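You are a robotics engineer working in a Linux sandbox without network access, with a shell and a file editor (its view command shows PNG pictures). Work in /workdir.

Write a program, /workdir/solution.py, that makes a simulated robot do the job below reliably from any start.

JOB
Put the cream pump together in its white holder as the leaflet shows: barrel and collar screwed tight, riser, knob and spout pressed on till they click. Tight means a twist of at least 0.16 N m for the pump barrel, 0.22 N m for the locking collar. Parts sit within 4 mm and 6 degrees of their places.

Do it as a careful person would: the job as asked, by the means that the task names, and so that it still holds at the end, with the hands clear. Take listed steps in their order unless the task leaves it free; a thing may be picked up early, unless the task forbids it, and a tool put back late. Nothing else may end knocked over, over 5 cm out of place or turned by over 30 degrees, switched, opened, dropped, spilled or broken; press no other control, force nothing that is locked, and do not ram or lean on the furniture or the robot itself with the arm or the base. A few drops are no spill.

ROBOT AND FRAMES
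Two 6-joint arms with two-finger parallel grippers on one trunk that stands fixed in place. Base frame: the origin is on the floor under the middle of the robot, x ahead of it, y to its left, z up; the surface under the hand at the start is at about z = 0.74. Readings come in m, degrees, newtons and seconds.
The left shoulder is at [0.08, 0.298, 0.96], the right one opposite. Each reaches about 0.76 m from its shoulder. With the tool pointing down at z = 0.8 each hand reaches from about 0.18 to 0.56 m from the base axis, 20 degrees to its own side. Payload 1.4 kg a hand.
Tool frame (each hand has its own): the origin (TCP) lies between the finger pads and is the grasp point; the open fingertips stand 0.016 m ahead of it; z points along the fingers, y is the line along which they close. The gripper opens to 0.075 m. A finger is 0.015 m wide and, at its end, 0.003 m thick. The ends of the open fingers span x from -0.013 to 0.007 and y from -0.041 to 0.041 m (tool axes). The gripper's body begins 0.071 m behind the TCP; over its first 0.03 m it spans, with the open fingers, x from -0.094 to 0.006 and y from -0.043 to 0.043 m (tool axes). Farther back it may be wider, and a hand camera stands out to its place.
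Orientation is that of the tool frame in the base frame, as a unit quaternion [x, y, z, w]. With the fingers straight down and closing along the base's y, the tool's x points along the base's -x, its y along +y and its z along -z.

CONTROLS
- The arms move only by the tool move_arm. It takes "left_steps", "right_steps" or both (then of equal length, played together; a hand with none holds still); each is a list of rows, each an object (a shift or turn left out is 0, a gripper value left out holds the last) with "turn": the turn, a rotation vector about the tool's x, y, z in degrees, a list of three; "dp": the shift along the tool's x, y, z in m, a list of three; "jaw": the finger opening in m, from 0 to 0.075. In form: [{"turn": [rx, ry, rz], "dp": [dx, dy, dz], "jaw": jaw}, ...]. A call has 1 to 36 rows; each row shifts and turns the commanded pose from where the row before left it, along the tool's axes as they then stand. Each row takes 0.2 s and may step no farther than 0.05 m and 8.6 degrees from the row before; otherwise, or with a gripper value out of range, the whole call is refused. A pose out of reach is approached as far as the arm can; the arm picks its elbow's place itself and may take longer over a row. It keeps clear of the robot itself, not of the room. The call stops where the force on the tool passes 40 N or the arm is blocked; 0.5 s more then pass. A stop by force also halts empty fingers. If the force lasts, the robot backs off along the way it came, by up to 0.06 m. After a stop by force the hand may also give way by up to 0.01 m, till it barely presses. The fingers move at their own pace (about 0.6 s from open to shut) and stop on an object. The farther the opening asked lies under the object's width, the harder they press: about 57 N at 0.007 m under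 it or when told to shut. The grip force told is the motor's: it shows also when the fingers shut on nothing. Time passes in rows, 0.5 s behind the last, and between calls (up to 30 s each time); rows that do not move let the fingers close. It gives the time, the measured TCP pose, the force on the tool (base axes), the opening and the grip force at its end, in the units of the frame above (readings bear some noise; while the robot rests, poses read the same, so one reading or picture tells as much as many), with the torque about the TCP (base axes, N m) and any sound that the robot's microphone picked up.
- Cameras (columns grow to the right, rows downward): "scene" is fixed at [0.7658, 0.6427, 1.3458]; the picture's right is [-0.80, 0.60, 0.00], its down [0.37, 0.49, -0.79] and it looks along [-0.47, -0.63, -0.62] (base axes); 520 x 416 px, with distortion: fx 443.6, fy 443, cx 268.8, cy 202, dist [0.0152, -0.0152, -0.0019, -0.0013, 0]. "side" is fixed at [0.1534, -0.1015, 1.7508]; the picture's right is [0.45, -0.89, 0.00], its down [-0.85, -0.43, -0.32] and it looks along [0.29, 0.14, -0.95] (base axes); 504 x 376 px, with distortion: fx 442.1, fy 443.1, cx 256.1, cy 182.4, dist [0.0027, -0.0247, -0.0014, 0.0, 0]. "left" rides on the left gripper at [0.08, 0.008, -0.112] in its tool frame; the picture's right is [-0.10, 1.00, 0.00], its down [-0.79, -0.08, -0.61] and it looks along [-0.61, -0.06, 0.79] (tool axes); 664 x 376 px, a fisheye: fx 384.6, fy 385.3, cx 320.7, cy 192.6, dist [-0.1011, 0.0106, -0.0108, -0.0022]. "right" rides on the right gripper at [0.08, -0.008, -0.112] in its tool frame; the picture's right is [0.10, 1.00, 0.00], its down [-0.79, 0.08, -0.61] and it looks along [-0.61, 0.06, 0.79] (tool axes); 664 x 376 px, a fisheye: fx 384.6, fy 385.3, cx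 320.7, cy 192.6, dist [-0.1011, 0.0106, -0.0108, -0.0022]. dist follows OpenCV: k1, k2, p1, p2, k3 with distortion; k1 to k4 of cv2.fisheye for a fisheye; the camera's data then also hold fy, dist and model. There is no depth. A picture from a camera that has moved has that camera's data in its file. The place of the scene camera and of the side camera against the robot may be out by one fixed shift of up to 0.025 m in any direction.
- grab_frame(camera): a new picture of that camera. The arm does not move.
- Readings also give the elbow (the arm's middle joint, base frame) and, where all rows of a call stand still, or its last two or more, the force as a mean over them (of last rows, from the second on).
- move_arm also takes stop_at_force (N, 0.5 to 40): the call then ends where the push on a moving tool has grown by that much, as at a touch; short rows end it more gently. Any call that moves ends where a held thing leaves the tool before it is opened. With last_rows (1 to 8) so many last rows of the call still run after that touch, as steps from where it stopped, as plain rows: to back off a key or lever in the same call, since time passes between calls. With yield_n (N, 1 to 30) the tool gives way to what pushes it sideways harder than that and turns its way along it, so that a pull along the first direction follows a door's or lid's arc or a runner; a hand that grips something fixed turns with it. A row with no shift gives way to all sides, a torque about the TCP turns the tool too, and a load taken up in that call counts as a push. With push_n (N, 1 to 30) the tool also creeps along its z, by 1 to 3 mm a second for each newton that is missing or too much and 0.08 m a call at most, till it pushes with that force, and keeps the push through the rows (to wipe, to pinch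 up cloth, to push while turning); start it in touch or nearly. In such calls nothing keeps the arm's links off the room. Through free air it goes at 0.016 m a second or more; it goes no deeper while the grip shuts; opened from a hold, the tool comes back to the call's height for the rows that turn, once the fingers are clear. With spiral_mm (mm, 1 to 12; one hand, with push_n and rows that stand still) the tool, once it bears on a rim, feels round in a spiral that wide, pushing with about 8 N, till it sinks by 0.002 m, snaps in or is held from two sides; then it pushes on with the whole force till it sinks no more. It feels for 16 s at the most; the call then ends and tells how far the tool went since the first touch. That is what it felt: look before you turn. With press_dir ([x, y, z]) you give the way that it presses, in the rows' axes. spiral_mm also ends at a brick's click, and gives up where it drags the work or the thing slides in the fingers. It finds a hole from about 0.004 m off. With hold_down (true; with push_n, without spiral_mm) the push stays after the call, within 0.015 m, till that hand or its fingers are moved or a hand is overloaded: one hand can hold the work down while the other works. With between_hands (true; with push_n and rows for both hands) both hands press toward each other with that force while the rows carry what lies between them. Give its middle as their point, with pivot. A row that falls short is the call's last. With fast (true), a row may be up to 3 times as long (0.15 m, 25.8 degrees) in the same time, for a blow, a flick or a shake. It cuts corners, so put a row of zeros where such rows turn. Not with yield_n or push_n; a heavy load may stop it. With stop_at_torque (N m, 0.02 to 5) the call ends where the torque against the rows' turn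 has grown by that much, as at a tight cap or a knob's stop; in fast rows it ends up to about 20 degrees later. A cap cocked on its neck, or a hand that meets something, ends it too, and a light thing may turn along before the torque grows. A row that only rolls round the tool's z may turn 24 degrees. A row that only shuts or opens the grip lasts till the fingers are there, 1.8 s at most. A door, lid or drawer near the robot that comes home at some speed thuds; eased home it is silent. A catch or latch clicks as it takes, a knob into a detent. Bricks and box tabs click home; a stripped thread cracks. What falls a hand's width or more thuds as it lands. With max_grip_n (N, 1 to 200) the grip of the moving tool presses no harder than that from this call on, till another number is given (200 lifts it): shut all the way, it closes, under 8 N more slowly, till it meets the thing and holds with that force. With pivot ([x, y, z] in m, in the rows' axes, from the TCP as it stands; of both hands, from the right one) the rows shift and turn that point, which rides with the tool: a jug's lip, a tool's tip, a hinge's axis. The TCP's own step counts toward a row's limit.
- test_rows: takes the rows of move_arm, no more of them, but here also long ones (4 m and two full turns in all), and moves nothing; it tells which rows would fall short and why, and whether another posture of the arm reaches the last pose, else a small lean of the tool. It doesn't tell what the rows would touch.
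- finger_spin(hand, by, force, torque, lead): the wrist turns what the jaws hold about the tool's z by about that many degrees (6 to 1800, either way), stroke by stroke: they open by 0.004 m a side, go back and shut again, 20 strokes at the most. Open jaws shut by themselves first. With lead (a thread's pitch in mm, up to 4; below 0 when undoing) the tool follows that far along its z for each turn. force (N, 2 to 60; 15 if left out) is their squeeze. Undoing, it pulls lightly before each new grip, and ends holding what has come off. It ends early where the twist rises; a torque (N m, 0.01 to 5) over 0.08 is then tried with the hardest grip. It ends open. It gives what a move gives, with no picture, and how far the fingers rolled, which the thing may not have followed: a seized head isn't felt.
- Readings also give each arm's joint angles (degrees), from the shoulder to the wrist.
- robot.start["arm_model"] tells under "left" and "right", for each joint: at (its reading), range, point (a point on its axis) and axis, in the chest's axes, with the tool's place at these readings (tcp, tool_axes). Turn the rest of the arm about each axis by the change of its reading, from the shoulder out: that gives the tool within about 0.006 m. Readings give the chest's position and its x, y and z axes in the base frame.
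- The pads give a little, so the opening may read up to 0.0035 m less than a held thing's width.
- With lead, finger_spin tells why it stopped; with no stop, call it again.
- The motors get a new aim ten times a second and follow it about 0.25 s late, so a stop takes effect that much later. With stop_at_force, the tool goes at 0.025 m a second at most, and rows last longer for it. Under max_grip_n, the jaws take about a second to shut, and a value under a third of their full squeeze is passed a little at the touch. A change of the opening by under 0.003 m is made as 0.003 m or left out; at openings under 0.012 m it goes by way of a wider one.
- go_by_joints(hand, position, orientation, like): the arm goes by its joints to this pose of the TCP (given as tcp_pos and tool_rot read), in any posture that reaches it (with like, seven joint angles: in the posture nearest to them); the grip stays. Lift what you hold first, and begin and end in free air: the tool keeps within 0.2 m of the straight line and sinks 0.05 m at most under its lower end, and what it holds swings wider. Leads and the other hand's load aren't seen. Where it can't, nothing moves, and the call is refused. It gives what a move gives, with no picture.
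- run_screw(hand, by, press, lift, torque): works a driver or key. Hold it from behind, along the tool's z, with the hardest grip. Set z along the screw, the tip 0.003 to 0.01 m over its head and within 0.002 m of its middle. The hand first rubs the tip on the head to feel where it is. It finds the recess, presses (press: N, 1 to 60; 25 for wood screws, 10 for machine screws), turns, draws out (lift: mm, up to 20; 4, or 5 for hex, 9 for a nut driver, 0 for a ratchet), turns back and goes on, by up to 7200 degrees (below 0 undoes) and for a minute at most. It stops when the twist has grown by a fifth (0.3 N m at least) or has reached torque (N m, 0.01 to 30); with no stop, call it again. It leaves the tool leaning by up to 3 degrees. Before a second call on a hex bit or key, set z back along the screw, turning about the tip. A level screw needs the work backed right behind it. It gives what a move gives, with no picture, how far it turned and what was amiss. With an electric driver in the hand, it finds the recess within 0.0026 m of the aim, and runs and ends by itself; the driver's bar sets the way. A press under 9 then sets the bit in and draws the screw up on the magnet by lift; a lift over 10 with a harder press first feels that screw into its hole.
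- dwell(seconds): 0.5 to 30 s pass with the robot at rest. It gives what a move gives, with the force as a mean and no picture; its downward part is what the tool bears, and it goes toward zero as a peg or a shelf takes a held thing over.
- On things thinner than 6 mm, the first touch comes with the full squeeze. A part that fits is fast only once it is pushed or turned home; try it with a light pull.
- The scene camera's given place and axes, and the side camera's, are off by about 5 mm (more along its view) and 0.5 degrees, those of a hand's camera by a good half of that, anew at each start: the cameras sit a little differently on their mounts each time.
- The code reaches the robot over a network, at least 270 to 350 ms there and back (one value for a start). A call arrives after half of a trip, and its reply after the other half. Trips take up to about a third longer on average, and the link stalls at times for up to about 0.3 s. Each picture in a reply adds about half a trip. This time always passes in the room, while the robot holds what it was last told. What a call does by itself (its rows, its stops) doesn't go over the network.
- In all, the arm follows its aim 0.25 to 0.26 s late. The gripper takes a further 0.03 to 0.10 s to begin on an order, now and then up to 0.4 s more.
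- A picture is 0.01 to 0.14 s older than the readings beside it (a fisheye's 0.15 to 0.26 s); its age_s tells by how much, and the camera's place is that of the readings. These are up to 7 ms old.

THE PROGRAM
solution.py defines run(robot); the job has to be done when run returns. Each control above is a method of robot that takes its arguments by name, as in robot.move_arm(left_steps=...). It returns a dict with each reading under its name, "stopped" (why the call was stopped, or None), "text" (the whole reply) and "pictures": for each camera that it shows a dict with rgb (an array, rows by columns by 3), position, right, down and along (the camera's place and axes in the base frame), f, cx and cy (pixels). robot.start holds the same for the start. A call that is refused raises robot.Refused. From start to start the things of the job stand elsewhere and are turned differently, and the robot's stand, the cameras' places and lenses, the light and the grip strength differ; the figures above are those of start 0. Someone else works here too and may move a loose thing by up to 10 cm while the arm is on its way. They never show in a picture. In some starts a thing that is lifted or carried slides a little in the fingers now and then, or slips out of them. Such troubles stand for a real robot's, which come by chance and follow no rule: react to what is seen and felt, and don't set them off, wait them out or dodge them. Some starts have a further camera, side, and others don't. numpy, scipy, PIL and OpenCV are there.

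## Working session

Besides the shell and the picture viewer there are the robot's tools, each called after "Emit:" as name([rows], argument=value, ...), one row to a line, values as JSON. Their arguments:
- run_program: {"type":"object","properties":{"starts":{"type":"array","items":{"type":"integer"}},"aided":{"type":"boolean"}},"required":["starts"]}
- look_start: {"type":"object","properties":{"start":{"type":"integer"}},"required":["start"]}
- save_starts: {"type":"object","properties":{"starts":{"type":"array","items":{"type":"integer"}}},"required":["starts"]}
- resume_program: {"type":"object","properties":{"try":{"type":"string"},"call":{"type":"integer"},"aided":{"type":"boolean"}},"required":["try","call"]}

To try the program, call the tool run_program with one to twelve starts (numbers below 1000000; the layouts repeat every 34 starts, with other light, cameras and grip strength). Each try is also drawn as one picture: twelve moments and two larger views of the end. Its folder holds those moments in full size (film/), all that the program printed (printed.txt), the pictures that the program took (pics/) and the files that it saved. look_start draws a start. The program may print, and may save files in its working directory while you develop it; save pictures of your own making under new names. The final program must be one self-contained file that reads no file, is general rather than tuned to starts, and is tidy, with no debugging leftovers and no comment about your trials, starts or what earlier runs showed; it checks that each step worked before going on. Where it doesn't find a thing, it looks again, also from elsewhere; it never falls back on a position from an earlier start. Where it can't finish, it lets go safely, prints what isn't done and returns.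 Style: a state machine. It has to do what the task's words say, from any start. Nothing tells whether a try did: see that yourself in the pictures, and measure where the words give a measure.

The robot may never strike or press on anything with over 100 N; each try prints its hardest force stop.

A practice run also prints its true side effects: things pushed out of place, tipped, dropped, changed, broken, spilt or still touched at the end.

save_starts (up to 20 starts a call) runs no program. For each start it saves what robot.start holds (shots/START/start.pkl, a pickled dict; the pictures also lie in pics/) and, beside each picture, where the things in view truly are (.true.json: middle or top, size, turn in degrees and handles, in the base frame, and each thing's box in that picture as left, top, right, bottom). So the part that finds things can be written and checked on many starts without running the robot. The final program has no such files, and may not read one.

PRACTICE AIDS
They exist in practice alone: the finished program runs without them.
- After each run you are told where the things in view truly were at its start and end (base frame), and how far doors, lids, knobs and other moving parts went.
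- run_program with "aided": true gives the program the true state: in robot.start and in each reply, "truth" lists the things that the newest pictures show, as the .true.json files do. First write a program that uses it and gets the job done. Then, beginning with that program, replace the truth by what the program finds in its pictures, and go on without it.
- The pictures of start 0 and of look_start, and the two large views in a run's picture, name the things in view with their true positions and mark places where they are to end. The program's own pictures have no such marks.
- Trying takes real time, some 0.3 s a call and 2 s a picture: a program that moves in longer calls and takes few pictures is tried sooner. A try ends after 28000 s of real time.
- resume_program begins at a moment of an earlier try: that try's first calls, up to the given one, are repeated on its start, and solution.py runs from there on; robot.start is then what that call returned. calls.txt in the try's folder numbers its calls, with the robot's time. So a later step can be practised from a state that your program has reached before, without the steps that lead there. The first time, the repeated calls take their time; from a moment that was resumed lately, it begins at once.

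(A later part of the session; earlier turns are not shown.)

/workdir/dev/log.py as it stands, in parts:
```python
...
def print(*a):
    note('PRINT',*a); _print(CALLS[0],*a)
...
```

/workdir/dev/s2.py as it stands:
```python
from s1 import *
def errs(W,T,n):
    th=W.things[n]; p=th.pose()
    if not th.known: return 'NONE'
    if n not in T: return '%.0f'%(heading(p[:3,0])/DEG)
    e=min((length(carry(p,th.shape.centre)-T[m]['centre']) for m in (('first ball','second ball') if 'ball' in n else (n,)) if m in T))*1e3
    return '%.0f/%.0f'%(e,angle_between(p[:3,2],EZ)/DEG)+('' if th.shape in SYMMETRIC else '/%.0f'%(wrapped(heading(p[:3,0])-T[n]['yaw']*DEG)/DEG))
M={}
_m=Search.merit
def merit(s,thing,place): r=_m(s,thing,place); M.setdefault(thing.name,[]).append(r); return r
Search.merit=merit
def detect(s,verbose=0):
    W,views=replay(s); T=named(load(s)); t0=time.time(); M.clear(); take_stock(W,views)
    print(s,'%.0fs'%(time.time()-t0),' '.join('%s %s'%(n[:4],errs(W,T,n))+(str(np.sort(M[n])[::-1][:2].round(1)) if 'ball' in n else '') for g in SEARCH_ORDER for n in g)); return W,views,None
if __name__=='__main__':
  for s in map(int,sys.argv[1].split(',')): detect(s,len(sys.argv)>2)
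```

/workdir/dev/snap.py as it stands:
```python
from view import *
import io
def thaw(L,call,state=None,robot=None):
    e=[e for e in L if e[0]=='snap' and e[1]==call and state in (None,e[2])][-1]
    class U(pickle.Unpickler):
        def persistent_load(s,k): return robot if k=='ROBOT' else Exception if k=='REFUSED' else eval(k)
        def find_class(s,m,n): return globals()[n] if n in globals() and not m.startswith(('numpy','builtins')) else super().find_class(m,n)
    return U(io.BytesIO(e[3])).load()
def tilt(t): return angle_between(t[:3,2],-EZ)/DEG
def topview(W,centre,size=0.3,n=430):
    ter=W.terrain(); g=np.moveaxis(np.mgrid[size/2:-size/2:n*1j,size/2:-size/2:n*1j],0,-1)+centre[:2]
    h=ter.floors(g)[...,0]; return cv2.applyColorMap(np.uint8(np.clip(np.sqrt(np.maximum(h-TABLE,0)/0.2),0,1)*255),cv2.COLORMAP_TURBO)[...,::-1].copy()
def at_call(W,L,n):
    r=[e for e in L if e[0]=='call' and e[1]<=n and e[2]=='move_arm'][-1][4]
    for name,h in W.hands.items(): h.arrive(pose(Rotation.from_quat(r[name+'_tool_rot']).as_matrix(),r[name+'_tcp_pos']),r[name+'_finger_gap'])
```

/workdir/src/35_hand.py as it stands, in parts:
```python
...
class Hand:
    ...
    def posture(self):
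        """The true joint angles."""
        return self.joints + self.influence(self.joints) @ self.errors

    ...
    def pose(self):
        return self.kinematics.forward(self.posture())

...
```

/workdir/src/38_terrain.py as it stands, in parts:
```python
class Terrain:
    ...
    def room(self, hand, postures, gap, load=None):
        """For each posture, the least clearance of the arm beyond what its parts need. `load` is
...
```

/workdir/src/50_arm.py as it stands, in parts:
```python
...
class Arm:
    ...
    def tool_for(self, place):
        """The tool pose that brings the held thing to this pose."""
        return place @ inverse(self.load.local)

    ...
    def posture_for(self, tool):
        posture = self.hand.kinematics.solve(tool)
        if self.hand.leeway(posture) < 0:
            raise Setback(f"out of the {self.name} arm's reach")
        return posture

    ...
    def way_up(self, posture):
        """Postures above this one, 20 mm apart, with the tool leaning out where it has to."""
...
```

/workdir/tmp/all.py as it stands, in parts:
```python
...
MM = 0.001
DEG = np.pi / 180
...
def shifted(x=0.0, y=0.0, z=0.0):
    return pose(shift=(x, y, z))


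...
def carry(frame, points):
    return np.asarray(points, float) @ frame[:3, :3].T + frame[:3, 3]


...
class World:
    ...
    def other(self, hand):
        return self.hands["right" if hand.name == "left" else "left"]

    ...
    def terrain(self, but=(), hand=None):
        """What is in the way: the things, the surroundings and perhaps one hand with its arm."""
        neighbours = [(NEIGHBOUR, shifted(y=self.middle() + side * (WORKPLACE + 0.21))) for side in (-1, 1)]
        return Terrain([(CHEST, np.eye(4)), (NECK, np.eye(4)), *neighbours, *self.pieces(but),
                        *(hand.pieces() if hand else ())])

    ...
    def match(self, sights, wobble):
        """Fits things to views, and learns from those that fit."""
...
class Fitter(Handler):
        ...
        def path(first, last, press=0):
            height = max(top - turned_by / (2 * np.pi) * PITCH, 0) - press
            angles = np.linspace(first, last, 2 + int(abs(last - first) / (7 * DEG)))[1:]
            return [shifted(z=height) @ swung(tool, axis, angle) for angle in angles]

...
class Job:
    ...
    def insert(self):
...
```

```bash
cd /workdir && cat src/55_grasp.py src/68_plan.py
```

```text
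# ---------------------------------------------------------------------------------------------
# Choosing grasps and viewpoints.
# ---------------------------------------------------------------------------------------------

@dataclass(frozen=True)
class Grip:
    """A place to hold a part by (millimetres): round about its z, or flat across its y."""
    point: tuple
    width: float
    cost: float = 0
    round: bool = True


GRIPS = {
    BODY: (Grip((RISER_X, 0, 33), 31.8, 0.3), Grip((8, 0, 16), 36, round=False)),
    BALL: (Grip((0, 0, 7), 14),),
    BARREL: (Grip((0, 0, 70), 41.2), Grip((0, 0, 50), 41.2, 0.1), Grip((0, 0, 25), 41.2, 1.5)),
    RISER: (Grip((0, 0, 94), 22), Grip((0, 0, 65), 22, 0.1), Grip((0, 0, 35), 22, 1.5)),
    SPRING: (Grip((0, 0, 45), 24), Grip((0, 0, 32), 24, 0.3), Grip((0, 0, 14), 24, 1.5)),
    PLUNGER: (Grip((0, 0, 53), 13.9), Grip((0, 0, 40), 13.9, 0.3), Grip((0, 0, 7), 25.6, 1.5)),
    COVER: (Grip((3, 0, 8), 56.2, round=False), Grip((-25, 0, 8), 56.2, 0.5, False),
            Grip((30, 0, 8), 56.2, 0.5, False)),
    COLLAR: (Grip((0, 0, 12), 49.5),),
    KNOB: (Grip((0, 0, 18), 35.3),),
    SPOUT: (Grip((0, 0, 17), 24.4),),
}
SYMMETRIC = BALL, BARREL, RISER, SPRING, PLUNGER, COLLAR, KNOB
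FINGERTIP = 16 * MM
TURNS = 24          # so many grasps in a row differ only by a turn about a round part's z


@dataclass
class Grasp:
    tool: np.ndarray        # in the part's axes
    point: np.ndarray
    width: float
    cost: float
    round: bool

    @property
    def opening(self):
        return min(self.width + 0.012, OPEN)


@lru_cache
def grasps_of(shape):
    grasps, down = [], turned(EY, np.pi)
    depths = {11: 0, 7.5: 0.2, 4.5: 0.6} if shape is not BALL else {4.5: 0, 2.5: 0.5}
    for grip, depth, pitch in itertools.product(GRIPS[shape], depths, range(-170, 181, 10)):
        point = np.array(grip.point) * MM
        lean = down @ turned(EY, pitch * DEG) @ shifted(z=depth * MM - FINGERTIP)
        grasps += [Grasp(shifted(*point) @ turned(EZ, azimuth * DEG) @ lean, point, grip.width * MM,
                         grip.cost + depths[depth], grip.round)
                   for azimuth in range(0, 360, 360 // TURNS if grip.round else 180)]
    return grasps


def rate_grasps(hand, grasps, place, terrain, lift):
    """The cost of each grasp on a part at this pose, where the hand comes and goes from above."""
    tools = place @ np.array([grasp.tool for grasp in grasps])
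    postures = hand.kinematics.solve(tools)
    leeway = np.minimum(hand.leeway(postures), hand.leeway(hand.kinematics.solve(shifted(z=lift) @ tools)))
    tilt, slope = np.arccos(np.clip(-tools[:, 2, 2], -1, 1)), abs(tools[:, 2, 1])
    fine = (leeway > 3 * DEG) & (tilt < 85 * DEG) & (slope < 0.4)
    room, openings = np.full(len(grasps), -1.0), np.array([grasp.opening for grasp in grasps])
    for opening in np.unique(openings[fine]):
        group = fine & (openings == opening)
        room[group] = terrain.room(hand, postures[group], opening)
    cost = ((tilt / (55 * DEG)) ** 2 + 8 * slope ** 2 + 2 * np.exp(-leeway / (10 * DEG))
            + 1.5 * np.exp(-np.maximum(room, -3 * MM) / (2 * MM)) + [grasp.cost / 2 for grasp in grasps])
    return np.where(room > -1.5 * MM, cost, np.inf)


@lru_cache
def camera_rosette():
    """Directions to look along, each with the ways that the camera may be turned on it."""
    sights = np.array([turned(EZ, azimuth * DEG) @ turned(EY, elevation * DEG) @ pose(np.c_[-EY, -EZ, EX])
                       for azimuth in range(0, 360, 15) for elevation in (12, 22, 35, 50, 65, 85)])
    turns = np.array([turned(EZ, spin * DEG) @ turned(EY, aside * DEG) @ turned(EX, -above * DEG)
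                      for spin in range(-180, 180, 30) for aside, above in ((0, 3), (0, 14), (-25, 12), (25, 12))])
    return (sights[:, None] @ turns).reshape(-1, 4, 4), sights[:, :3, 2].repeat(len(turns), 0)


def hidden_by(pieces, eye, points):
    rays = points.reshape(-1, 3) - eye
    depths = [shape.thickness(carry(inverse(place), eye), rays @ place[:3, :3], 0, 1) for shape, place in pieces]
    return (sum(depths, np.zeros(len(rays))) > 0).reshape(points.shape[:-1])


def viewpoints(world, hand, points, preference, but=(), gap=OPEN):
    """Postures from which a hand's camera sees these points, the best first. `preference` gives
    the cost of looking along each of several directions."""
    centre, reaches = points.mean(0), (0.16, 0.19, 0.23, 0.3)
    cameras, views = (np.concatenate([array] * len(reaches)) for array in camera_rosette())
    distances = np.repeat(reaches, len(views) // len(reaches))
    cameras[:, :3, 3] = centre - views * distances[:, None]
    postures = hand.kinematics.solve(cameras @ inverse(hand.camera.local))
    leeway = hand.leeway(postures)
    cameras, views, distances, postures, leeway = (array[leeway > 4 * DEG] for array in
                                                   (cameras, views, distances, postures, leeway))
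    local = (points - cameras[:, None, :3, 3]) @ cameras[:, :3, :3]
    own = [(shape, inverse(hand.camera.pose()) @ place) for shape, place in hand.pieces(gap=gap)[1:4]]
    hidden = ~hand.lens.shows(hand.lens.project(local), 20) | hidden_by(own, np.zeros(3), local)
    cost = (preference(views) + distances / 0.1 + np.exp(-leeway / (8 * DEG))
            + 0.15 * abs(postures - hand.posture()).max(1))
    order, chosen = np.argsort(cost + 4 * hidden.mean(1)), {}
    other, terrain = world.other(hand).pieces(), world.terrain()
    other_arm, screens = Terrain(other), other + world.pieces(but)
    for group in np.array_split(order, 1 + len(order) // 1000):
        if len(chosen) < 60:
            group = group[other_arm.room(hand, postures[group], gap) > 18 * MM]
            for index in group[terrain.room(hand, postures[group], gap) > 8 * MM]:
                eye = cameras[index, :3, 3]
                if tuple(eye) not in chosen and len(chosen) < 60:
                    unseen = hidden[index] | hidden_by(screens, eye, points)
                    chosen[tuple(eye)] = cost[index] + 4 * unseen.mean(), index
    return [postures[index] for _, index in sorted(chosen.values())]




# ---------------------------------------------------------------------------------------------
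# Planning how to bring a part somewhere, if need be by setting it down on the way.
# ---------------------------------------------------------------------------------------------

@dataclass
class Carry:
    """One leg of a part's way: the hand, its grasp, and the part's pose at the end."""
    cost: float
    hand: Hand
    grasp: Grasp
    goal: np.ndarray
    to_seat: bool


class Planner:
    """A graph whose nodes are poses of one part. Two are linked where one grasp serves in both."""
    LEG = 1.5           # the cost of picking a part up once more

    def __init__(self, world, thing, without=()):
        thing.straighten()
        self.world, self.thing, self.shape = world, thing, thing.shape
        self.hands, self.grasps = list(world.hands.values()), grasps_of(thing.shape)
        self.terrain = world.terrain([thing, *without])
        self.start = self.rate(thing.pose())

    def rate(self, place, lift=0.03):
        """The costs by hand, by grasp, and by the turn about its z that makes no odds to a round part."""
        terrain = Terrain([(self.shape, place)], self.terrain)
        costs = np.array([rate_grasps(hand, self.grasps, place, terrain, lift) for hand in self.hands])
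        return costs.reshape(2, -1, TURNS if self.shape in SYMMETRIC else 1)

    def rate_seat(self, step, seat):
        lowest = step.low if step.means == "weight" else 0
        costs = self.rate(seat @ shifted(z=lowest * MM), (step.clear - lowest + 18) * MM)
        if step.means == "screw":
            stroke = (np.isfinite(costs).sum(-1, keepdims=True) - 1) * 360 / TURNS
            costs = costs + np.where(stroke >= 60, 200 / np.maximum(stroke, 1), np.inf)
        return costs

    def free_spots(self, reach, shunned):
        """Level spots with room for the part, on the table or a board, away from these points."""
        tops, boards = self.terrain.floors(BENCH)[..., 1], [thing for thing in self.world.known() if thing.shape is BOARD]
        span = [thing.centre()[1] for thing in boards]
        usable = (BENCH[..., 0] < 0.6) & (abs(BENCH[..., 1] - np.mean(span)) < np.ptp(span) / 2 + 0.13)
        room = np.max([cv2.distanceTransform(np.uint8(usable & (abs(tops - level) < 2 * MM)), cv2.DIST_L2, 5) * 4 * MM
                       for level in (TABLE, TABLE + 8 * MM)], 0)
        for point in shunned:
            room[length(BENCH - point[:2]) < 0.13] = 0
        scores = np.where(room > reach + 8 * MM, np.minimum(room, reach + 0.05) - 0.2 * abs(BENCH[..., 0] - 0.34), -1)
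        spots = []
        while len(spots) < 10 and scores.max() > -1:
            spot = np.unravel_index(scores.argmax(), scores.shape)
            spots.append(np.r_[BENCH[spot], tops[spot]])
            scores[length(BENCH - BENCH[spot]) < 0.09] = -1
        return spots

    def stops(self, attitude, shunned=()):
        """Poses in this attitude at which the part can be left, each with its costs."""
        place = resting(self.shape, attitude)
        reach = length(carry(place, self.shape.skin)[:, :2]).max()
        yaws = [0] if self.shape in SYMMETRIC and abs(place[2, 2]) > 0.99 else range(0, 360, 45)
        places = [shifted(*spot) @ turned(EZ, yaw * DEG) @ place for spot in self.free_spots(reach, shunned) for yaw in yaws]
        return [(place, self.rate(place)) for place in places]

    def cheapest(self, goals, stops, to_seat):
        """The first leg of the cheapest way to one of the goals."""
        nodes = goals + stops
        costs = np.array([rated.min(-1) for _, rated in nodes])
        costs += np.reshape([length(place[:2, 3] - self.thing.pose()[:2, 3]) for place, _ in nodes], (-1, 1, 1))
        remaining = np.r_[np.zeros(len(goals)), np.full(len(stops), np.inf)]
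        for _ in range(3):
            onward = (costs + remaining[:, None, None]).min(0)
            remaining = np.minimum(remaining, (costs + onward).min((1, 2)) + self.LEG)
        totals = self.start.min(-1) + costs + remaining[:, None, None]
        node, hand, kind = np.unravel_index(totals.argmin(), totals.shape)
        first, last = (self.grasps[kind * rated.shape[-1] + rated[hand, kind].argmin()]
                       for rated in (self.start, nodes[node][1]))
        goal = nodes[node][0] @ last.tool @ inverse(first.tool)
        return Carry(totals.min(), self.hands[hand], first, goal, to_seat and node < len(goals))

    def to_seat(self, step, seat):
        goals, stops = [(seat, self.rate_seat(step, seat))], []
        best = self.cheapest(goals, stops, True)
        if np.isfinite(self.start).any() and np.isfinite(goals[0][1]).any():
            for attitude, place in enumerate(ATTITUDES[self.shape]):
                if best.cost > (5 if attitude == 0 else 11) and place is not INVERTED:
                    stops += self.stops(attitude)
                    best = self.cheapest(goals, stops, True)
        return best

    def aside(self, shunned):
        """The way to any spot away from these points."""
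        goals = []
        for attitude in range(len(ATTITUDES[self.shape])) if np.isfinite(self.start).any() else ():
            goals += self.stops(attitude, shunned)
            if goals and (best := self.cheapest(goals, [], False)).cost < 12:
                return best
        return None

    def in_place(self, step):
        """The hand and the grasp for fastening the part where it stands."""
        costs = self.rate_seat(step, self.thing.pose()).reshape(2, -1)
        if not np.isfinite(costs).any():
            raise Setback(f"no way to grip the {step.part} in the pump")
        hand, grasp = np.unravel_index(costs.argmin(), costs.shape)
        return self.hands[hand], self.grasps[grasp]


def on_holder(world, thing):
    points = carry(seen(world.things["holder"], thing), thing.shape.skin)
    return (abs(points[:, :2]) < (0.064, 0.035)).all(1).any()


def boxed_in(world, thing):
    """Whether the pump will stand in the way of picking this part up when its turn comes."""
    places = {"holder": world.things["holder"].pose()}
    if length(thing.centre() - places["holder"][:3, 3]) > 0.2:
        return False
    for step in itertools.takewhile(lambda step: step.part != thing.name, STEPS):
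        places[step.part] = places[step.base] @ step.local
    planner = Planner(world, thing, world.loose())
    planner.terrain = Terrain([(SHAPES[name], place) for name, place in places.items()], planner.terrain)
    return planner.rate(thing.pose()).min() > max(planner.start.min() + 1.5, 4)


def choose_carry(world, step, seat):
    """The thing to pick up next for this step, and its way: the part, or what is in its way."""
    part = world.things[step.part]
    others = [thing for thing in world.loose() if thing.known and thing is not part]
    shunned = [world.things["holder"].centre(), part.centre()]
    for thing in others:
        if on_holder(world, thing) or boxed_in(world, thing):
            if way := Planner(world, thing).aside(shunned):
                return thing, way
    direct = Planner(world, part).to_seat(step, seat)
    if direct.cost > 16:
        for thing in sorted(others, key=lambda thing: length(shunned - thing.centre()).min())[:4]:
            if Planner(world, part, [thing]).to_seat(step, seat).cost < direct.cost - 4:
                if way := Planner(world, thing).aside(shunned):
                    return thing, way
    if direct.cost == np.inf or any(on_holder(world, thing) for thing in others):
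        raise Setback(f"no way to bring the {step.part}")
    return part, direct
```

```bash
cd /workdir/dev && cat view.py | head -40; cat > d1.py <<'E'
from snap import *
L=pickle.load(open('/workdir/runs/032_start43/log.pkl','rb'))
job=thaw(L,52,'insert'); W=job.world; arm=job.arm
goal=arm.posture_for(arm.tool_for(job.carry.goal@shifted(z=27*MM)))
load=(arm.load.shape,arm.load.local)
for ter,name in ((W.terrain([arm.load],W.other(arm.hand)),'with'),(W.terrain([arm.load]),'without')):
    for way in (arm.way_up(arm.hand.posture()),arm.way_up(goal)):
        print(name,(ter.room(arm.hand,way,arm.hand.gap,load)*1e3).round())
print((arm.hand.posture()/DEG).round(),(arm.partner.hand.posture()/DEG).round(), arm.partner.hand.pose()[:3,3])
E
python d1.py; cat ../src/38_terrain.py ../src/35_hand.py
```

```text
"view.py RUN call[,call..] [thing|-] [size]: overlays of logged fits (red=before, green/magenta=after)"
from lib import *
class Log(list): pass
def loadlog(run):
    d=glob.glob(f'/workdir/runs/{run}*')[0]; L=Log(pickle.load(open(d+'/log.pkl','rb'))); L.dir=d; return L
def picture_at(L,n):
    G=[e for e in L if e[0]=='call' and 'pictures' in e[4]]; k=next(k for k,e in enumerate(G) if e[1]>=n); cam,p=next(iter(G[k][4]['pictures'].items()))
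    F=sorted(glob.glob(L.dir+'/pics/*.png'),key=lambda f:int(os.path.basename(f).split('_')[0]))[-len(G):]; assert F[k].endswith(cam+'.png')
    return Picture({**p,'rgb':cv2.imread(F[k])[...,::-1].copy()},None)
def draw(L,n,focus=None,size=None,px=480,plain=False):
    n=next(e[1] for e in L if e[0]=='call' and e[1]>=n and 'pictures' in e[4]); p=picture_at(L,n); F=[e for e in L if e[0]=='fit' and e[1]==n]
    lab=f'{n} '+' '.join(f'{e[3][:6]}:{e[6]:.2f}' for e in F)
    if not F: return p.rgb,lab
    hand=inverse(F[0][8])@F[0][10]; scr=[(PALM,hand)]+[(FINGERS[s],hand@shifted(y=s*F[0][9]/2)) for s in (-1,1)]
    e=next((e for e in F if e[3]==focus),F[-1]); sh=SHAPES[e[3]]
    if focus=='-':
        im=cv2.resize(p.rgb,None,fx=1.4,fy=1.4,interpolation=cv2.INTER_CUBIC)
        for e in F:
            o=seen_outline(p,SHAPES[e[3]],e[5],scr)
            for u in (p.project(carry(e[5],o.points))+.5)*1.4-.5: cv2.circle(im,tuple((u*16).astype(int)),12,(0,255,0) if e[6]>0.4 else (255,0,0),-1,cv2.LINE_AA,4)
        return im,lab
    return zoom(p,carry(e[5],sh.centre),size or sh.radius*2.3,px,[] if plain else [(SHAPES[f[3]],f[5]) for f in F],scr+[(SHAPES[f[3]],f[5]) for f in F],F[0][8][2,:3],0.7),lab
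if __name__=='__main__':
    L=loadlog(sys.argv[1]); focus=sys.argv[3] if len(sys.argv)>3 else None; size=float(sys.argv[4]) if len(sys.argv)>4 else None
    R=[draw(L,int(n.rstrip('p')),focus,size,plain=n.endswith('p')) for n in sys.argv[2].split(',')]
    grid([r[0] for r in R],2 if focus=='-' else 4,'/workdir/tmp/a.png',1,[r[1] for r in R])
with [-490. -470. -450. -430. -410. -390. -370. -349. -336. -314. -292. -274. -250.]
with [18. 20. 20. 20. 20. 20. 20. 20. 20. 20. 20. 20. 20.]
without [20. 20. 20. 20. 20. 20. 20. 20. 20. 20. 20. 20. 20.]
without [18. 20. 20. 20. 20. 20. 20. 20. 20. 20. 20. 20. 20.]
[62. 57. 64. 31. -3. -3.] [ 10. -11. 108.  69.  -0.  -0.] [0.302 0.339 1.009]
class Terrain:
    """The height of all that stands in the way, on a grid, widened by several margins."""
    MARGINS = (1, 2, 4, 7, 12, 20, 32)

    def __init__(self, pieces, beneath=None, widest=MARGINS[-1]):
        points = np.clip(np.vstack([carry(place, shape.skin)[:, :2] for shape, place in pieces]),
                         (0.04, -0.7), (0.86, 0.7))
        self.beneath, self.corner = beneath, (points.min(0) - 0.04).round(3)
        self.size = np.rint((points.max(0) + 0.04 - self.corner) / MM).astype(int)
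        heights = np.full(self.size, TABLE, np.float32)
        for shape, place in pieces:
            self.stamp(heights, shape, place)
        kernels = [cv2.getStructuringElement(kind, (3, 3)) for kind in (cv2.MORPH_RECT, cv2.MORPH_CROSS)]
        levels = []
        for margin in range(1, widest + 1):
            heights = cv2.dilate(heights, kernels[margin % 2])
            if margin in self.MARGINS:
                levels.append(heights)
        self.levels = cv2.merge(levels).reshape(-1, len(levels))

    def cells(self, points):
        return np.clip(np.rint((points[..., :2] - self.corner) / MM).astype(int), 0, self.size - 1)

    def stamp(self, heights, shape, place):
        cells = self.cells(carry(place, shape.skin))
        low, high = np.maximum(cells.min(0) - 2, 0), np.minimum(cells.max(0) + 3, self.size)
        coarse = 1 if shape.step < 5 * MM else 3
        grid = np.moveaxis(np.mgrid[low[0]:high[0]:coarse, low[1]:high[1]:coarse], 0, -1)
        sky = place[:3, 3] + 1000 * EZ
        floor = np.pad(grid.reshape(-1, 2) * MM + self.corner, ((0, 0), (0, 1)))
        eye, rays = carry(inverse(place), sky), (floor - sky) @ place[:3, :3] / sky[2]
        depth = np.full(len(rays), np.inf)
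        for solid in shape.solids:
            enter, leave = solid.crossing(eye, rays)
            depth = np.where(enter < leave, np.minimum(depth, enter), depth)
        for cut in shape.cuts if shape is HOLDER else ():
            enter, leave = cut.crossing(eye, rays)
            depth = np.where(enter < leave, np.maximum(depth, leave), depth)
        tops = (sky[2] - depth).reshape(grid.shape[:2]).repeat(coarse, 0).repeat(coarse, 1)
        patch = heights[low[0]:high[0], low[1]:high[1]]
        np.maximum(patch, tops[:patch.shape[0], :patch.shape[1]], out=patch)

    def floors(self, points):
        """For each margin, the highest top within it of each point."""
        cells = self.cells(points)
        tops = self.levels.take(cells[..., 0] * self.size[1] + cells[..., 1], 0)
        return np.maximum(tops, self.beneath.floors(points)) if self.beneath else tops

    def clearance(self, points):
        room = points[..., 2:].astype(np.float32) - self.floors(points)
        return np.minimum(room, np.float32(MM) * np.array(self.MARGINS, np.float32)).max(-1)

    def room(self, hand, postures, gap, load=None):
        """For each posture, the least clearance of the arm beyond what its parts need. `load` is
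        a shape with its pose in the hand."""
        if not len(postures):
            return np.zeros(0)
        pieces = hand.pieces(postures, gap)
        tools = pieces[0][1]
        clouds = [(shape.skin, places) for shape, places in pieces]
        clouds += [(FINGERTIPS[side], tools @ shifted(y=side * gap / 2)) for side in FINGERTIPS]
        least = np.full(len(postures), np.inf)
        for points, places in clouds:
            alive = least > -3 * MM
            need = 0.05 * length(carry_all(places[:1], points)[0] - carry(tools[0], 0.01 * EZ))
            need = np.minimum(np.maximum(need - 0.025 * gap, 0), 12 * MM)
            spare = self.clearance(carry_all(places[alive], points)) - need
            least[alive] = np.minimum(least[alive], spare.min(1))
        if load:
            points = carry_all(tools @ load[1], load[0].skin)
            least = np.minimum(least, self.clearance(points).min(1))
        return least


def camera_pose(data):
    axes = np.array([data["right"], data["down"], data["along"]], float).T
    return pose(Rotation.from_matrix(axes).as_matrix(), data["position"])


class Hand:
    """The true tool frame. The arm's base is a little off its place, and each joint is off its
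    reading by a constant, by its sag under the weight beyond it, and by some play that changes
    as the arm moves."""
    OFFSETS = np.array([0.1, 1.5, 1.5, 2.5, 1.5, 3.5]) * DEG
    SAG, SAG_SPREAD = np.array([1, 3.5, 5, 5]) * DEG, np.array([1, 4, 4, 4]) * DEG
    PLAY = np.array([0.2, 0.2, 0.2, 0.25, 0.25, 0.25]) * DEG

    def __init__(self, belief, name, start):
        self.belief, self.name, self.side = belief, name, 1 if name == "left" else -1
        self.nominal = Kinematics(shifted(0.06, 0.3 * self.side, 0.96))
        self.base = Frame(belief, None, self.nominal.base, spread(1.2, 10))
        model = start["arm_model"][name]
        tool = pose(Rotation.from_matrix(np.array(model["tool_axes"]).T).as_matrix(),
                    np.add(model["tcp"], start["chest position"]))
        self.mount = inverse(tool) @ camera_pose(start["pictures"][name])
        self.lens = Lens(start["pictures"][name])
        self.errors = np.r_[np.zeros(6), self.SAG, np.zeros(6)]
        self.part = belief.enrol(self, np.r_[self.OFFSETS, self.SAG_SPREAD, self.PLAY])
        self.play = slice(self.part.stop - 6, self.part.stop)
        self.joints = np.array([0, 30, 100, 50, 0, 0]) * DEG
        belief.constrain(self.jacobian()[3:], 4 * MM)
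        self.reading, self.joints = tool, self.nominal.solve(tool)
        self.gap = start[name + "_finger_gap"]
        self.camera = Frame(belief, self, self.mount.copy(), spread(0.2, (1.8, 1.8, 3.8)))

    @property
    def kinematics(self):
        return Kinematics(self.base.local)

    def influence(self, joints):
        """How the errors act on the joints in this posture."""
        _, shoulder, elbow, wrist, yaw, _, tool = self.nominal.links(joints)
        masses = [(carry(tool, (-0.04, 0, -0.11)), 1.0), (0.4 * elbow[:3, 3] + 0.6 * wrist[:3, 3], 1.0),
                  (0.5 * shoulder[:3, 3] + 0.5 * elbow[:3, 3], 1.4)]
        hinges = (shoulder, 1, 3), (elbow, 1, 2), (wrist, 1, 1), (yaw, 0, 1)
        loads = [np.cross(EZ, sum(mass * (point - frame[:3, 3]) for point, mass in masses[:count]))
                 @ frame[:3, axis] for frame, axis, count in hinges]
        return np.c_[np.eye(6), np.eye(6)[:, 1:5] * (np.array(loads) - (0.7, 0.38, 0, 0)), np.eye(6)]

    def posture(self):
        """The true joint angles."""
        return self.joints + self.influence(self.joints) @ self.errors

    def reading_at(self, posture):
        """What the tool's pose will read in this true posture."""
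        joints = posture
        for _ in range(2):
            joints = posture - self.influence(joints) @ self.errors
        return self.nominal.forward(joints)

    def leeway(self, postures):
        """How far the joint nearest to its limit is from it. The elbow's last degrees count for
        less, as they add little reach."""
        offsets = self.errors[:6]
        spare = np.minimum(postures - np.maximum(offsets, 0) - LOWEST, HIGHEST - postures + np.minimum(offsets, 0))
        bend = postures[..., 2] - max(offsets[2], 0) - LOWEST[2]
        spare[..., 2] = np.minimum(spare[..., 2], 0.5 * bend * abs(bend))
        return np.nan_to_num(spare, nan=-1).min(-1)

    def pose(self):
        return self.kinematics.forward(self.posture())

    def jacobian(self):
        joints = self.kinematics.rates(self.posture()) @ self.influence(self.joints)
        return joints @ self.belief.rows(self.part) + adjoint(seen(self, self.base)) @ self.base.jacobian()

    def nudge(self, step):
        self.errors = self.errors + step

    def wobble(self):
        rates = self.belief.rows(self.play).T * self.PLAY
        return rates @ rates.T

    def arrive(self, reading, gap):
        """Takes a new reading. The farther the arm went, the less is known of its play."""
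        joints = self.nominal.solve(reading)
        moved = np.maximum(abs(joints - self.joints) - 0.1 * DEG, 0)
        kept = np.exp(-(moved / (15 * DEG)) ** 1.5 - (moved.max() / (40 * DEG)) ** 1.5)
        self.reading, self.joints, self.gap = reading, joints, gap
        self.errors[-6:] *= kept
        self.belief.rewrite(self.play, kept[:, None] * self.belief.rows(self.play),
                            np.diag((1 - kept ** 2) * self.PLAY ** 2))

    def pieces(self, posture=None, gap=None):
        """The shapes of hand and arm with their poses, in one posture or in several."""
        links = self.kinematics.links(self.posture() if posture is None else posture)
        half = (self.gap if gap is None else gap) / 2
        return [(CAMERA, links[-1]), (PALM, links[-1]),
                *((shape, links[-1] @ shifted(y=side * half)) for side, shape in FINGERS.items()),
                *((shape, links[index]) for index, shape in LINKS.items())]
```

```bash
cd /workdir/dev && cat ../truth.py; cat s4.py; cat > cmp.py <<'E'
"cmp.py RUN : survey results against truth"
import sys,glob,re,numpy as np
sys.path.insert(0,'/workdir'); import truth
NM={'body':'valve body','barrel':'pump barrel','riser':'riser tube','spring':'return spring','plunger':'pump plunger','cover':'cover plate','collar':'locking collar','knob':'pump knob','spout':'pump spout','first ball':'valve ball','second ball':'valve ball'}
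for d in sorted(glob.glob(f'/workdir/runs/{sys.argv[1]}_start*')):
    s=int(d.split('start')[1]); T=truth.load(s%34); seen=set(); out=[]; n=None
    for l in open(d+'/notes.txt'):
        m=re.match(r'(\d+)      ([a-z ]+?) (\[(.*)\] t|UNKNOWN)',l)
        if m and m[2] in NM and n in (None,m[1]):
            n=m[1]
            if m[3]=='UNKNOWN': out.append(m[2]+' UNKNOWN'); continue
            p=np.array(m[4].split(),float); e=min(np.linalg.norm(p-1e3*np.array(t['pos'])) for t in T if t['name']==NM[m[2]])
            if e>9: out.append(f'{m[2]} {p} off {e:.0f}')
    print(s,s%34,out)
E
python -c "
import sys; sys.path.insert(0,'/workdir'); import truth; t=truth.load(0); print(type(t), list(t)[:2] if isinstance(t,list) else list(t.items())[:2])" | cut -c1-600
```

```text
import json,glob,os
PARTS=['valve body','valve ball','pump barrel','riser tube','return spring','pump plunger','cover plate','locking collar','pump knob','pump spout']
def load(s):
    T={}
    for c in ['scene','side','left','right']:
        f=f'/workdir/shots/{s}/pics/000_{c}.true.json'
        if os.path.exists(f):
            for t in json.load(open(f))['things']:
                T[(t['name'],tuple(t['centre']))]=t
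    return [T[k] for k in sorted(T)]
# cache: survey + detection of all but balls
from s2 import *
import s2
class P(pickle.Pickler):
    def persistent_id(s,o):
        if isinstance(o,Shape):
            for k,v in globals().items():
                if v is o: return k
            for k,v in FINGERS.items():
                if v is o: return 'FINGERS[%d]'%k
            for k,v in LINKS.items():
                if v is o: return 'LINKS[%d]'%k
class U(pickle.Unpickler):
    def persistent_load(s,k): return eval(k)
def cached(s): return U(open(f'/workdir/tmp/det{s}.pkl','rb')).load()
if __name__=='__main__':
  for s in map(int,sys.argv[1].split(',')):
    W,views,S=detect(s); P(open(f'/workdir/tmp/det{s}.pkl','wb')).dump((W,views))
<class 'list'> [{'name': 'cover plate', 'centre': [0.347, -0.291, 0.754], 'size': [0.12, 0.056, 0.013], 'yaw': 133.0, 'tilt': 0, 'foot_top_z': [0.748, 0.761], 'box': [359, 54, 498, 175]}, {'name': 'drying board', 'centre': [0.403, -0.248, 0.76], 'size': [0.24, 0.2, 0.039], 'yaw': -81.0, 'tilt': 0, 'foot_top_z': [0.74, 0.779], 'box': [335, 68, 563, 245]}]
```

```bash
cd /workdir && cat src/60_search.py
```

```text
# ---------------------------------------------------------------------------------------------
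# Finding things whose places aren't known, in several views from above.
# ---------------------------------------------------------------------------------------------

UPRIGHT, INVERTED = np.eye(4), turned(EY, np.pi)
ON_SIDE = [turned(EX, 90 * DEG), turned(EX, -90 * DEG)]


def lying(angle=90):
    return turned(EY, angle * DEG)


# How each shape can rest, first as it stands in the pump.
ATTITUDES = {
    HOLDER: [UPRIGHT], LEAFLET: [UPRIGHT], BALL: [UPRIGHT],
    BODY: [UPRIGHT, *ON_SIDE, INVERTED], COVER: [UPRIGHT, INVERTED],
    BARREL: [UPRIGHT, lying(), INVERTED], RISER: [UPRIGHT, lying()], SPRING: [UPRIGHT, lying()],
    PLUNGER: [UPRIGHT, lying(96.5)], COLLAR: [UPRIGHT, INVERTED, lying()],
    KNOB: [UPRIGHT, INVERTED, lying(77)], SPOUT: [UPRIGHT, lying(), lying(-90)],
}
COVERING = LEAFLET, CHEST, SCREWS, *GRIPS       # nothing is sought on these
BENCH = np.moveaxis(np.mgrid[0.15:0.83:4 * MM, -0.66:0.6:4 * MM], 0, -1)


def ground_seen(view, spots):
    """Where points of the table fall in a view, and whether the robot leaves them in sight."""
    points = carry(inverse(view.camera.pose()), np.dstack([spots, np.full(spots.shape[:2], TABLE)]))
    pixels = view.picture.project(points)
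    visible = view.picture.shows(pixels) & (length(points) < 0.55)
    visible[visible] = ~hidden_by(view.robot, np.zeros(3), points[visible])
    return pixels, visible


def find_boards(views):
    """The rough poses of the two blue boards, the left one first."""
    votes = np.zeros(BENCH.shape[:2], np.float32)
    for view in views:
        pixels, visible = ground_seen(view, BENCH)
        red, _, blue = np.moveaxis(sample(view.picture.rgb, pixels).astype(float), -1, 0)
        votes += visible * np.where(blue > 1.4 * red + 10, 1, -0.5)
    votes, boards = np.clip(votes, -0.5, 1), []
    around = np.moveaxis(np.mgrid[-40:41, -40:41, 0:1], 0, -1)[:, :, 0] * 4 * MM
    turns = [turned(EZ, yaw * DEG) for yaw in range(-180, 0, 3)]
    stencils = [np.float32(PLATE.distance(around @ turn[:3, :3] - 4 * MM * EZ) < 0) for turn in turns]
    for _ in range(2):
        scores = np.array([cv2.filter2D(votes, -1, stencil / stencil.sum()) for stencil in stencils])
        turn, *spot = np.unravel_index(scores.argmax(), scores.shape)
        if scores.max() > 0.3:
            boards.append(shifted(*BENCH[tuple(spot)], TABLE + 8 * MM) @ turns[turn])
            votes[length(BENCH - BENCH[tuple(spot)]) < 0.14] = -0.5
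    return sorted(boards, key=lambda board: -board[1, 3])


class Chart:
    """A view laid flat on the table. For each of several directions it tells where an edge runs
    that no known thing accounts for (above 0), and where none does (below 0)."""
    CELL, SIZE, DIRECTIONS = 2 * MM, 440, 8

    def __init__(self, view):
        self.view, self.eye = view, view.camera.pose()[:3, 3]
        ticks = (np.arange(self.SIZE // 2) * 2 + 0.5 - self.SIZE / 2) * self.CELL
        pixels, visible = ground_seen(view, self.eye[:2] + np.dstack(np.meshgrid(ticks, ticks, indexing="ij")))
        self.seen = cv2.resize(cv2.erode(np.float32(visible), None, borderValue=0), None, fx=2, fy=2)
        self.open = self.seen.copy()
        smooth = cv2.GaussianBlur(view.picture.rgb.astype(np.float32), (0, 0), 0.8)
        flat = sample(smooth, cv2.resize(np.float32(pixels), None, fx=4, fy=4))
        down, right = (cv2.Scharr(flat, -1, dx, 1 - dx, scale=1 / 32) for dx in (0, 1))
        dd, dr, rr = (cv2.blur(cv2.transform(a * b, np.full((1, 3), 1 / 3)), (3, 3))
                      for a, b in ((down, down), (down, right), (right, right)))
        faint, layers = 0.8 + 2 * view.picture.slopes[2], []
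        for angle in np.arange(self.DIRECTIONS) * np.pi / self.DIRECTIONS:
            cos, sin = float(np.cos(angle)), float(np.sin(angle))
            along = abs(dd * cos ** 2 + dr * (2 * cos * sin) + rr * sin ** 2)
            strength = np.maximum(np.sqrt(abs(dd + rr - along)) - 1.2 * np.sqrt(along), 0) ** 2
            merit = cv2.dilate(strength / (strength + 2 * faint ** 2), np.ones((5, 5)))
            merit = cv2.resize(merit, None, fx=0.5, fy=0.5, interpolation=cv2.INTER_AREA)
            usual = cv2.blur(merit * self.open, (19, 19)) / (cv2.blur(self.open, (19, 19)) + 0.01)
            layers.append((merit - np.maximum(usual, 0.3)) * self.open)
        self.layers = np.array(layers)
        dd, dr, rr = (cv2.blur(product, (3, 3)) for product in (dd, dr, rr))
        crossed = np.maximum(0.45 * (dd + rr) - 0.55 * np.hypot(dd - rr, 2 * dr), 0)
        glitter = crossed / (crossed + 2 * faint ** 2) * (flat[..., 2] < 1.4 * flat[..., 0] + 10)
        self.glitter = cv2.resize(glitter, None, fx=0.5, fy=0.5, interpolation=cv2.INTER_AREA) * self.open

    def cells(self, x, y, z):
        east, north, up = np.float32(self.eye)
        scale = np.float32((up - TABLE) / self.CELL) / np.maximum(up - z, np.float32(0.01))
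        row, column = (np.clip(offset * scale + (self.SIZE + 1) / 2, 0, self.SIZE - 1).astype(np.int32)
                       for offset in (x - east, y - north))
        return row, column

    def account_for(self, shape, place):
        """Takes a known thing's edges out, and all that it hides unless things may lie on it."""
        kept = np.ones(self.open.shape, np.float32)
        for solid in shape.solids if shape in COVERING else ():
            cells = np.stack(self.cells(*carry(place, solid.skin(3 * shape.step)).T)[::-1], 1)
            cv2.fillConvexPoly(kept, cv2.convexHull(cells), 0)
        self.glitter *= cv2.erode(kept, None)
        points = carry(place, shape.outline(carry(inverse(place), self.eye)).points)
        for row, column in zip(*self.cells(*points.T)):
            cv2.circle(kept, (int(column), int(row)), 1 + round(shape.step / 2 / self.CELL), 0, -1)
        self.layers *= kept
        self.open *= kept

    def sparkle(self):
        """A ball mirrors the room, so it has edges in all directions, and there are none round it."""
        distance = np.hypot(*np.mgrid[-10:11, -10:11]) * self.CELL
        within, near, around = (np.float32(zone / zone.sum()) for zone in
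                                (distance < 5.5 * MM, distance < 14 * MM, abs(distance - 15 * MM) < 4.5 * MM))
        edges = np.maximum(self.layers.max(0), 0)
        return cv2.filter2D(self.glitter, -1, within - near) - 0.6 * cv2.filter2D(edges, -1, around)

    def evidence(self, shape, attitude, yaws, centres):
        """For each of these centres near one another, and each yaw, the sum along the outline."""
        sight = self.eye - centres.mean(0)
        ring = sketches(shape, attitude, min(round(angle_between(sight, EZ) / (12 * DEG)), 4))
        rows = ring[np.rint((heading(sight) - yaws) / (2 * np.pi) * len(ring)).astype(int) % len(ring)]
        turns = Rotation.from_rotvec(yaws[:, None] * EZ).as_matrix().transpose(0, 2, 1)
        points, ways = rows[..., :3] @ turns, rows[..., 3:6] @ turns
        rays = sight - points
        flat = ways[..., :2] - rays[..., :2] * ways[..., 2:] / rays[..., 2:]
        layer = np.rint(np.arctan2(flat[..., 1], flat[..., 0]) / np.pi * self.DIRECTIONS).astype(np.int32)
        row, column = self.cells(*(np.float32(centres[:, axis, None, None]) + np.float32(points[..., axis])
                                   for axis in range(3)))
        found = self.layers.take((layer % self.DIRECTIONS * self.SIZE + row) * self.SIZE + column)
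        return np.einsum("cyp,yp->cy", found, np.float32(rows[..., 6] * np.minimum(length(flat), 1)))


def resting(shape, attitude):
    """The pose of a shape that rests on z = 0 with its centre over the origin."""
    place = ATTITUDES[shape][attitude] @ shifted(*-shape.centre)
    return shifted(z=-carry(place, shape.skin)[:, 2].min()) @ place


@lru_cache(maxsize=None)
def sketches(shape, attitude, lean):
    """Some points of the outline with their directions and weights, as seen from all round."""
    place, ring = ATTITUDES[shape][attitude] @ shifted(*-shape.centre), []
    for azimuth in range(0, 360, 20 if lean else 360):
        eye = carry(turned(EZ, azimuth * DEG) @ turned(EY, lean * 12 * DEG), 0.35 * EZ)
        outline = shape.outline(carry(inverse(place), eye))
        ways = outline.ways @ place[:3, :3].T
        weights = np.cumsum(np.where(outline.outer, 1, 0.5) * length(np.cross(ways, unit(eye))))
        count = int(np.clip(shape.radius / (1.5 * MM), 16, 80))
        chosen = np.searchsorted(weights, (np.arange(count) + 0.5) / count * weights[-1])
        ring.append(np.c_[carry(place, outline.points[chosen]), ways[chosen],
                          np.full(count, weights[-1] / count * shape.step / (8 * MM))])
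    return np.array(ring)


def oddness(picture, centre):
    """How unlike all round it the colours are where a ball should be."""
    grid = np.moveaxis(np.mgrid[-15:16, -15:16, 0:1], 0, -1)[:, :, 0] * MM
    colours = sample(picture.rgb, picture.project(centre + carry(swing(EZ, unit(centre)), grid))).astype(float)
    within, around = colours[length(grid) < 6 * MM], colours[abs(length(grid) - 12 * MM) < 3 * MM]
    unlike = np.percentile(((within[:, None] - around) ** 2).mean(-1), 12, axis=1)
    return (unlike / (unlike + (0.08 * around.mean() + 2) ** 2)).mean()


def same_place(shape, one, other):
    near = length(carry(one, shape.centre) - carry(other, shape.centre)) < 0.01
    axes = [] if shape is BALL else [2] if shape in SYMMETRIC else [0, 2]
    return near and all(one[:3, axis] @ other[:3, axis] > 0.8 for axis in axes)


class Search:
    """Finds things in kept views, one after the other. What is found can't mislead any more."""

    def __init__(self, world, views):
        self.world, self.views = world, views
        self.charts = [Chart(view) for view in views]
        self.floor, self.free = np.full(BENCH.shape[:2], TABLE), np.ones(BENCH.shape[:2], bool)
        for piece in [(CHEST, np.eye(4)), *world.pieces()]:
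            self.account_for(*piece)

    def account_for(self, shape, place):
        for chart in self.charts:
            chart.account_for(shape, place)
        tops = Terrain([(shape, place)], widest=1).floors(BENCH)[..., 0]
        if shape in COVERING:
            self.free &= tops < TABLE + MM
        elif shape in (BOARD, HOLDER):
            self.floor = np.maximum(self.floor, tops)
        if shape is HOLDER:
            self.free &= abs(BENCH[..., 1] - place[1, 3]) < WORKPLACE

    def busy(self, reach):
        """The free spots that have unexplained edges near them in a good part of their views."""
        edges, seen_from, size = 0, 0, (1 + 2 * int(reach / Chart.CELL),) * 2
        for chart in self.charts:
            cells = chart.cells(BENCH[..., 0], BENCH[..., 1], self.floor + 5 * MM)
            near = cv2.blur(np.maximum(chart.layers.max(0), 0), size)[cells]
            edges, seen_from = edges + np.minimum(near / 0.1, 1), seen_from + cv2.blur(chart.open, size)[cells]
        return self.free & (edges > 0.45 * seen_from + 0.2)

    def candidates(self, shape, attitude, busy):
        """The likeliest poses of a shape that rests in this attitude, with their scores."""
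        place = resting(shape, attitude)
        reach = length(carry(place, shape.skin)[:, :2]).max()
        steps = 1 if shape in SYMMETRIC and abs(place[2, 2]) > 0.99 else int(np.clip(reach / (1.4 * MM), 12, 120))
        yaws = np.arange(steps) * 2 * np.pi / steps
        if shape in (HOLDER, LEAFLET):      # both face the robot
            yaws = yaws[abs(yaws - 1.5 * np.pi) < 30 * DEG]
            busy = busy & (BENCH[..., 0] > 0.2 + reach)
        floor = cv2.blur(np.minimum(self.floor, TABLE + 8 * MM), (1 + 2 * int(reach / (8 * MM)),) * 2)
        spots = np.dstack([BENCH, floor])[busy]
        centres, scores = spots + carry(place, shape.centre), np.zeros((len(spots), len(yaws)), np.float32)
        tiles = np.argwhere(busy) // 20 @ (1000, 1)
        for tile in (tiles == number for number in np.unique(tiles)):
            for chart in self.charts:
                if shape is LEAFLET or chart.open[chart.cells(*centres[tile].T)].any():
                    scores[tile] += chart.evidence(shape, attitude, yaws, centres[tile])
        found = []
        while len(found) < 6 and scores.max(initial=0) > 0:
            spot, yaw = np.unravel_index(scores.argmax(), scores.shape)
            found.append((scores.max(), shifted(*spots[spot]) @ turned(EZ, yaws[yaw]) @ place))
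            near = length(spots - spots[spot]) < max(0.012, 0.4 * reach)
            scores[np.ix_(near, np.cos(yaws - yaws[yaw]) > 0)] = 0
        return found

    def outline_places(self, shape):
        busy = self.busy(np.clip(0.6 * shape.radius, 0.008, 0.04))
        found = [entry for attitude in range(len(ATTITUDES[shape])) for entry in self.candidates(shape, attitude, busy)]
        found.sort(key=lambda entry: -entry[0])
        return [place for score, place in found[:8] if score > 0.45 * found[0][0]]

    def sparkling_places(self):
        scores, seen_from, places = 0, 1, []
        for chart in self.charts:
            cells = chart.cells(BENCH[..., 0], BENCH[..., 1], self.floor + 8 * MM)
            visible = cv2.erode(chart.seen, np.ones((5, 5)))
            scores, seen_from = scores + (chart.sparkle() * visible)[cells], seen_from + visible[cells]
        scores = scores / seen_from * self.free
        for _ in range(16):
            spot = np.unravel_index(scores.argmax(), scores.shape)
            places.append(shifted(*BENCH[spot], self.floor[spot]))
            scores[length(BENCH - BENCH[spot]) < 0.012] = 0
        return places

    def sights(self, thing, place):
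        """Supposes that the thing has about this pose, and gives the views to test that in."""
        thing.reset(None, place)
        edge = thing.shape in GRIPS and np.ptp(self.floor[length(BENCH - thing.centre()[:2]) < thing.shape.radius]) > 0
        thing.doubt((5, 5, 3) if edge else (0.5, 0.5, 3), (2, 2, 2 if edge else 0.7))
        return [(view, thing) for view in self.views if view.shows(thing)]

    def merit(self, thing, place):
        """How much better than by chance the views agree with this pose."""
        sights = self.sights(thing, place)
        fits = self.world.fit(sights, 0) if sights else []
        support, expected = sum(fit.support for fit in fits), sum(fit.expected for fit in fits)
        if thing.shape is not BALL:
            return (support - 0.3 * expected) / np.sqrt(expected + 10)
        odd = sum(fit.support * oddness(view.picture, carry(fit.relative, BALL.centre))
                  for (view, _), fit in zip(sights, fits) if fit.expected > 2)
        return 10 * (odd / (expected + 1) - 0.14)

    def best_place(self, thing, hints):
        """The likeliest pose of a thing, after its merit. Poses that proved wrong twice are left out."""
        places = self.sparkling_places() if thing.shape is BALL else self.outline_places(thing.shape)
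        drift = np.mean([chart.view.camera.pose()[:2, 3] - chart.eye[:2] for chart in self.charts], 0)
        places = [place for place in [*hints, *(shifted(*drift) @ place for place in places)]
                  if sum(same_place(thing.shape, place, old) for old in thing.missed_at) < 2]
        return max(((self.merit(thing, place), place) for place in places), key=lambda entry: entry[0], default=(0, None))

    def accept(self, thing, place):
        sights, thing.known = self.sights(thing, place), True
        if thing.shape is LEAFLET:          # too rough a model to correct the cameras by
            fit, (view, _) = max(zip(self.world.fit(sights, 0), sights), key=lambda entry: entry[0].support)
            thing.reset(None, view.camera.pose() @ fit.relative)
        else:
            self.world.match(sights, 0)
        self.account_for(thing.shape, thing.pose())
        if thing.name in FITTINGS:
            self.account_for(FITTINGS[thing.name], thing.pose())

    def confirm(self, thing):
        """Takes the thing for known if it is still where it was."""
        place = thing.pose()
        if self.merit(thing, place) > 1.5:
            self.accept(thing, place)

    def find(self, things, hints=()):
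        """Finds things that may be taken for each other, the clearest first."""
        things = [thing for thing in things if not thing.known]
        while things:
            (merit, place), thing = max(((self.best_place(thing, hints), thing) for thing in things),
                                        key=lambda entry: entry[0][0])
            things.remove(thing)
            if merit > 0:
                self.accept(thing, place)


SEARCH_ORDER = (["leaflet"], ["holder"], ["riser"], ["spout"], ["body"], ["cover"], ["collar"], ["knob"],
                ["barrel"], ["spring", "plunger"], ["first ball"], ["second ball"])
RESTS = {"riser": shifted(0, 0.05, 0), "spout": shifted(0.075, 0.075, 0.016)}      # on the right board


def place_views(world, views):
    """Finds the boards, and corrects the cameras' poses by them and by what else stands fixed."""
    places = find_boards(views)
    for name, place in zip(("left board", "right board"), places if len(places) == 2 else ()):
        board = world.things[name]
        if not (board.known and same_place(BOARD, board.pose(), place)):
            board.reset(None, place)
            board.doubt((0.02, 0.02, 5), (15, 15, 0.05))
            board.known = True
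    anchors = [thing for thing in world.known() if thing.shape in (BOARD, HOLDER)]

    def amount(view):
        return sum(len(seen_outline(view.picture, thing.shape, seen(view.camera, thing), view.robot)) for thing in anchors)

    for view in sorted(views, key=amount, reverse=True):
        sights = [(view, thing) for thing in anchors if view.shows(thing)]
        if sights:
            world.match(sights, view.wobble())


def take_stock(world, views):
    """Finds all that is loose or unknown in these kept views."""
    loose = [thing for thing in world.loose() if thing.known]
    for thing in loose:
        thing.known = False
    place_views(world, views)
    search, board = Search(world, views), world.things["right board"]
    for thing in loose:
        search.confirm(thing)
    for names in SEARCH_ORDER:
        hints = [board.pose() @ RESTS[name] for name in names if name in RESTS and board.known]
        search.find([world.things[name] for name in names], hints)
```

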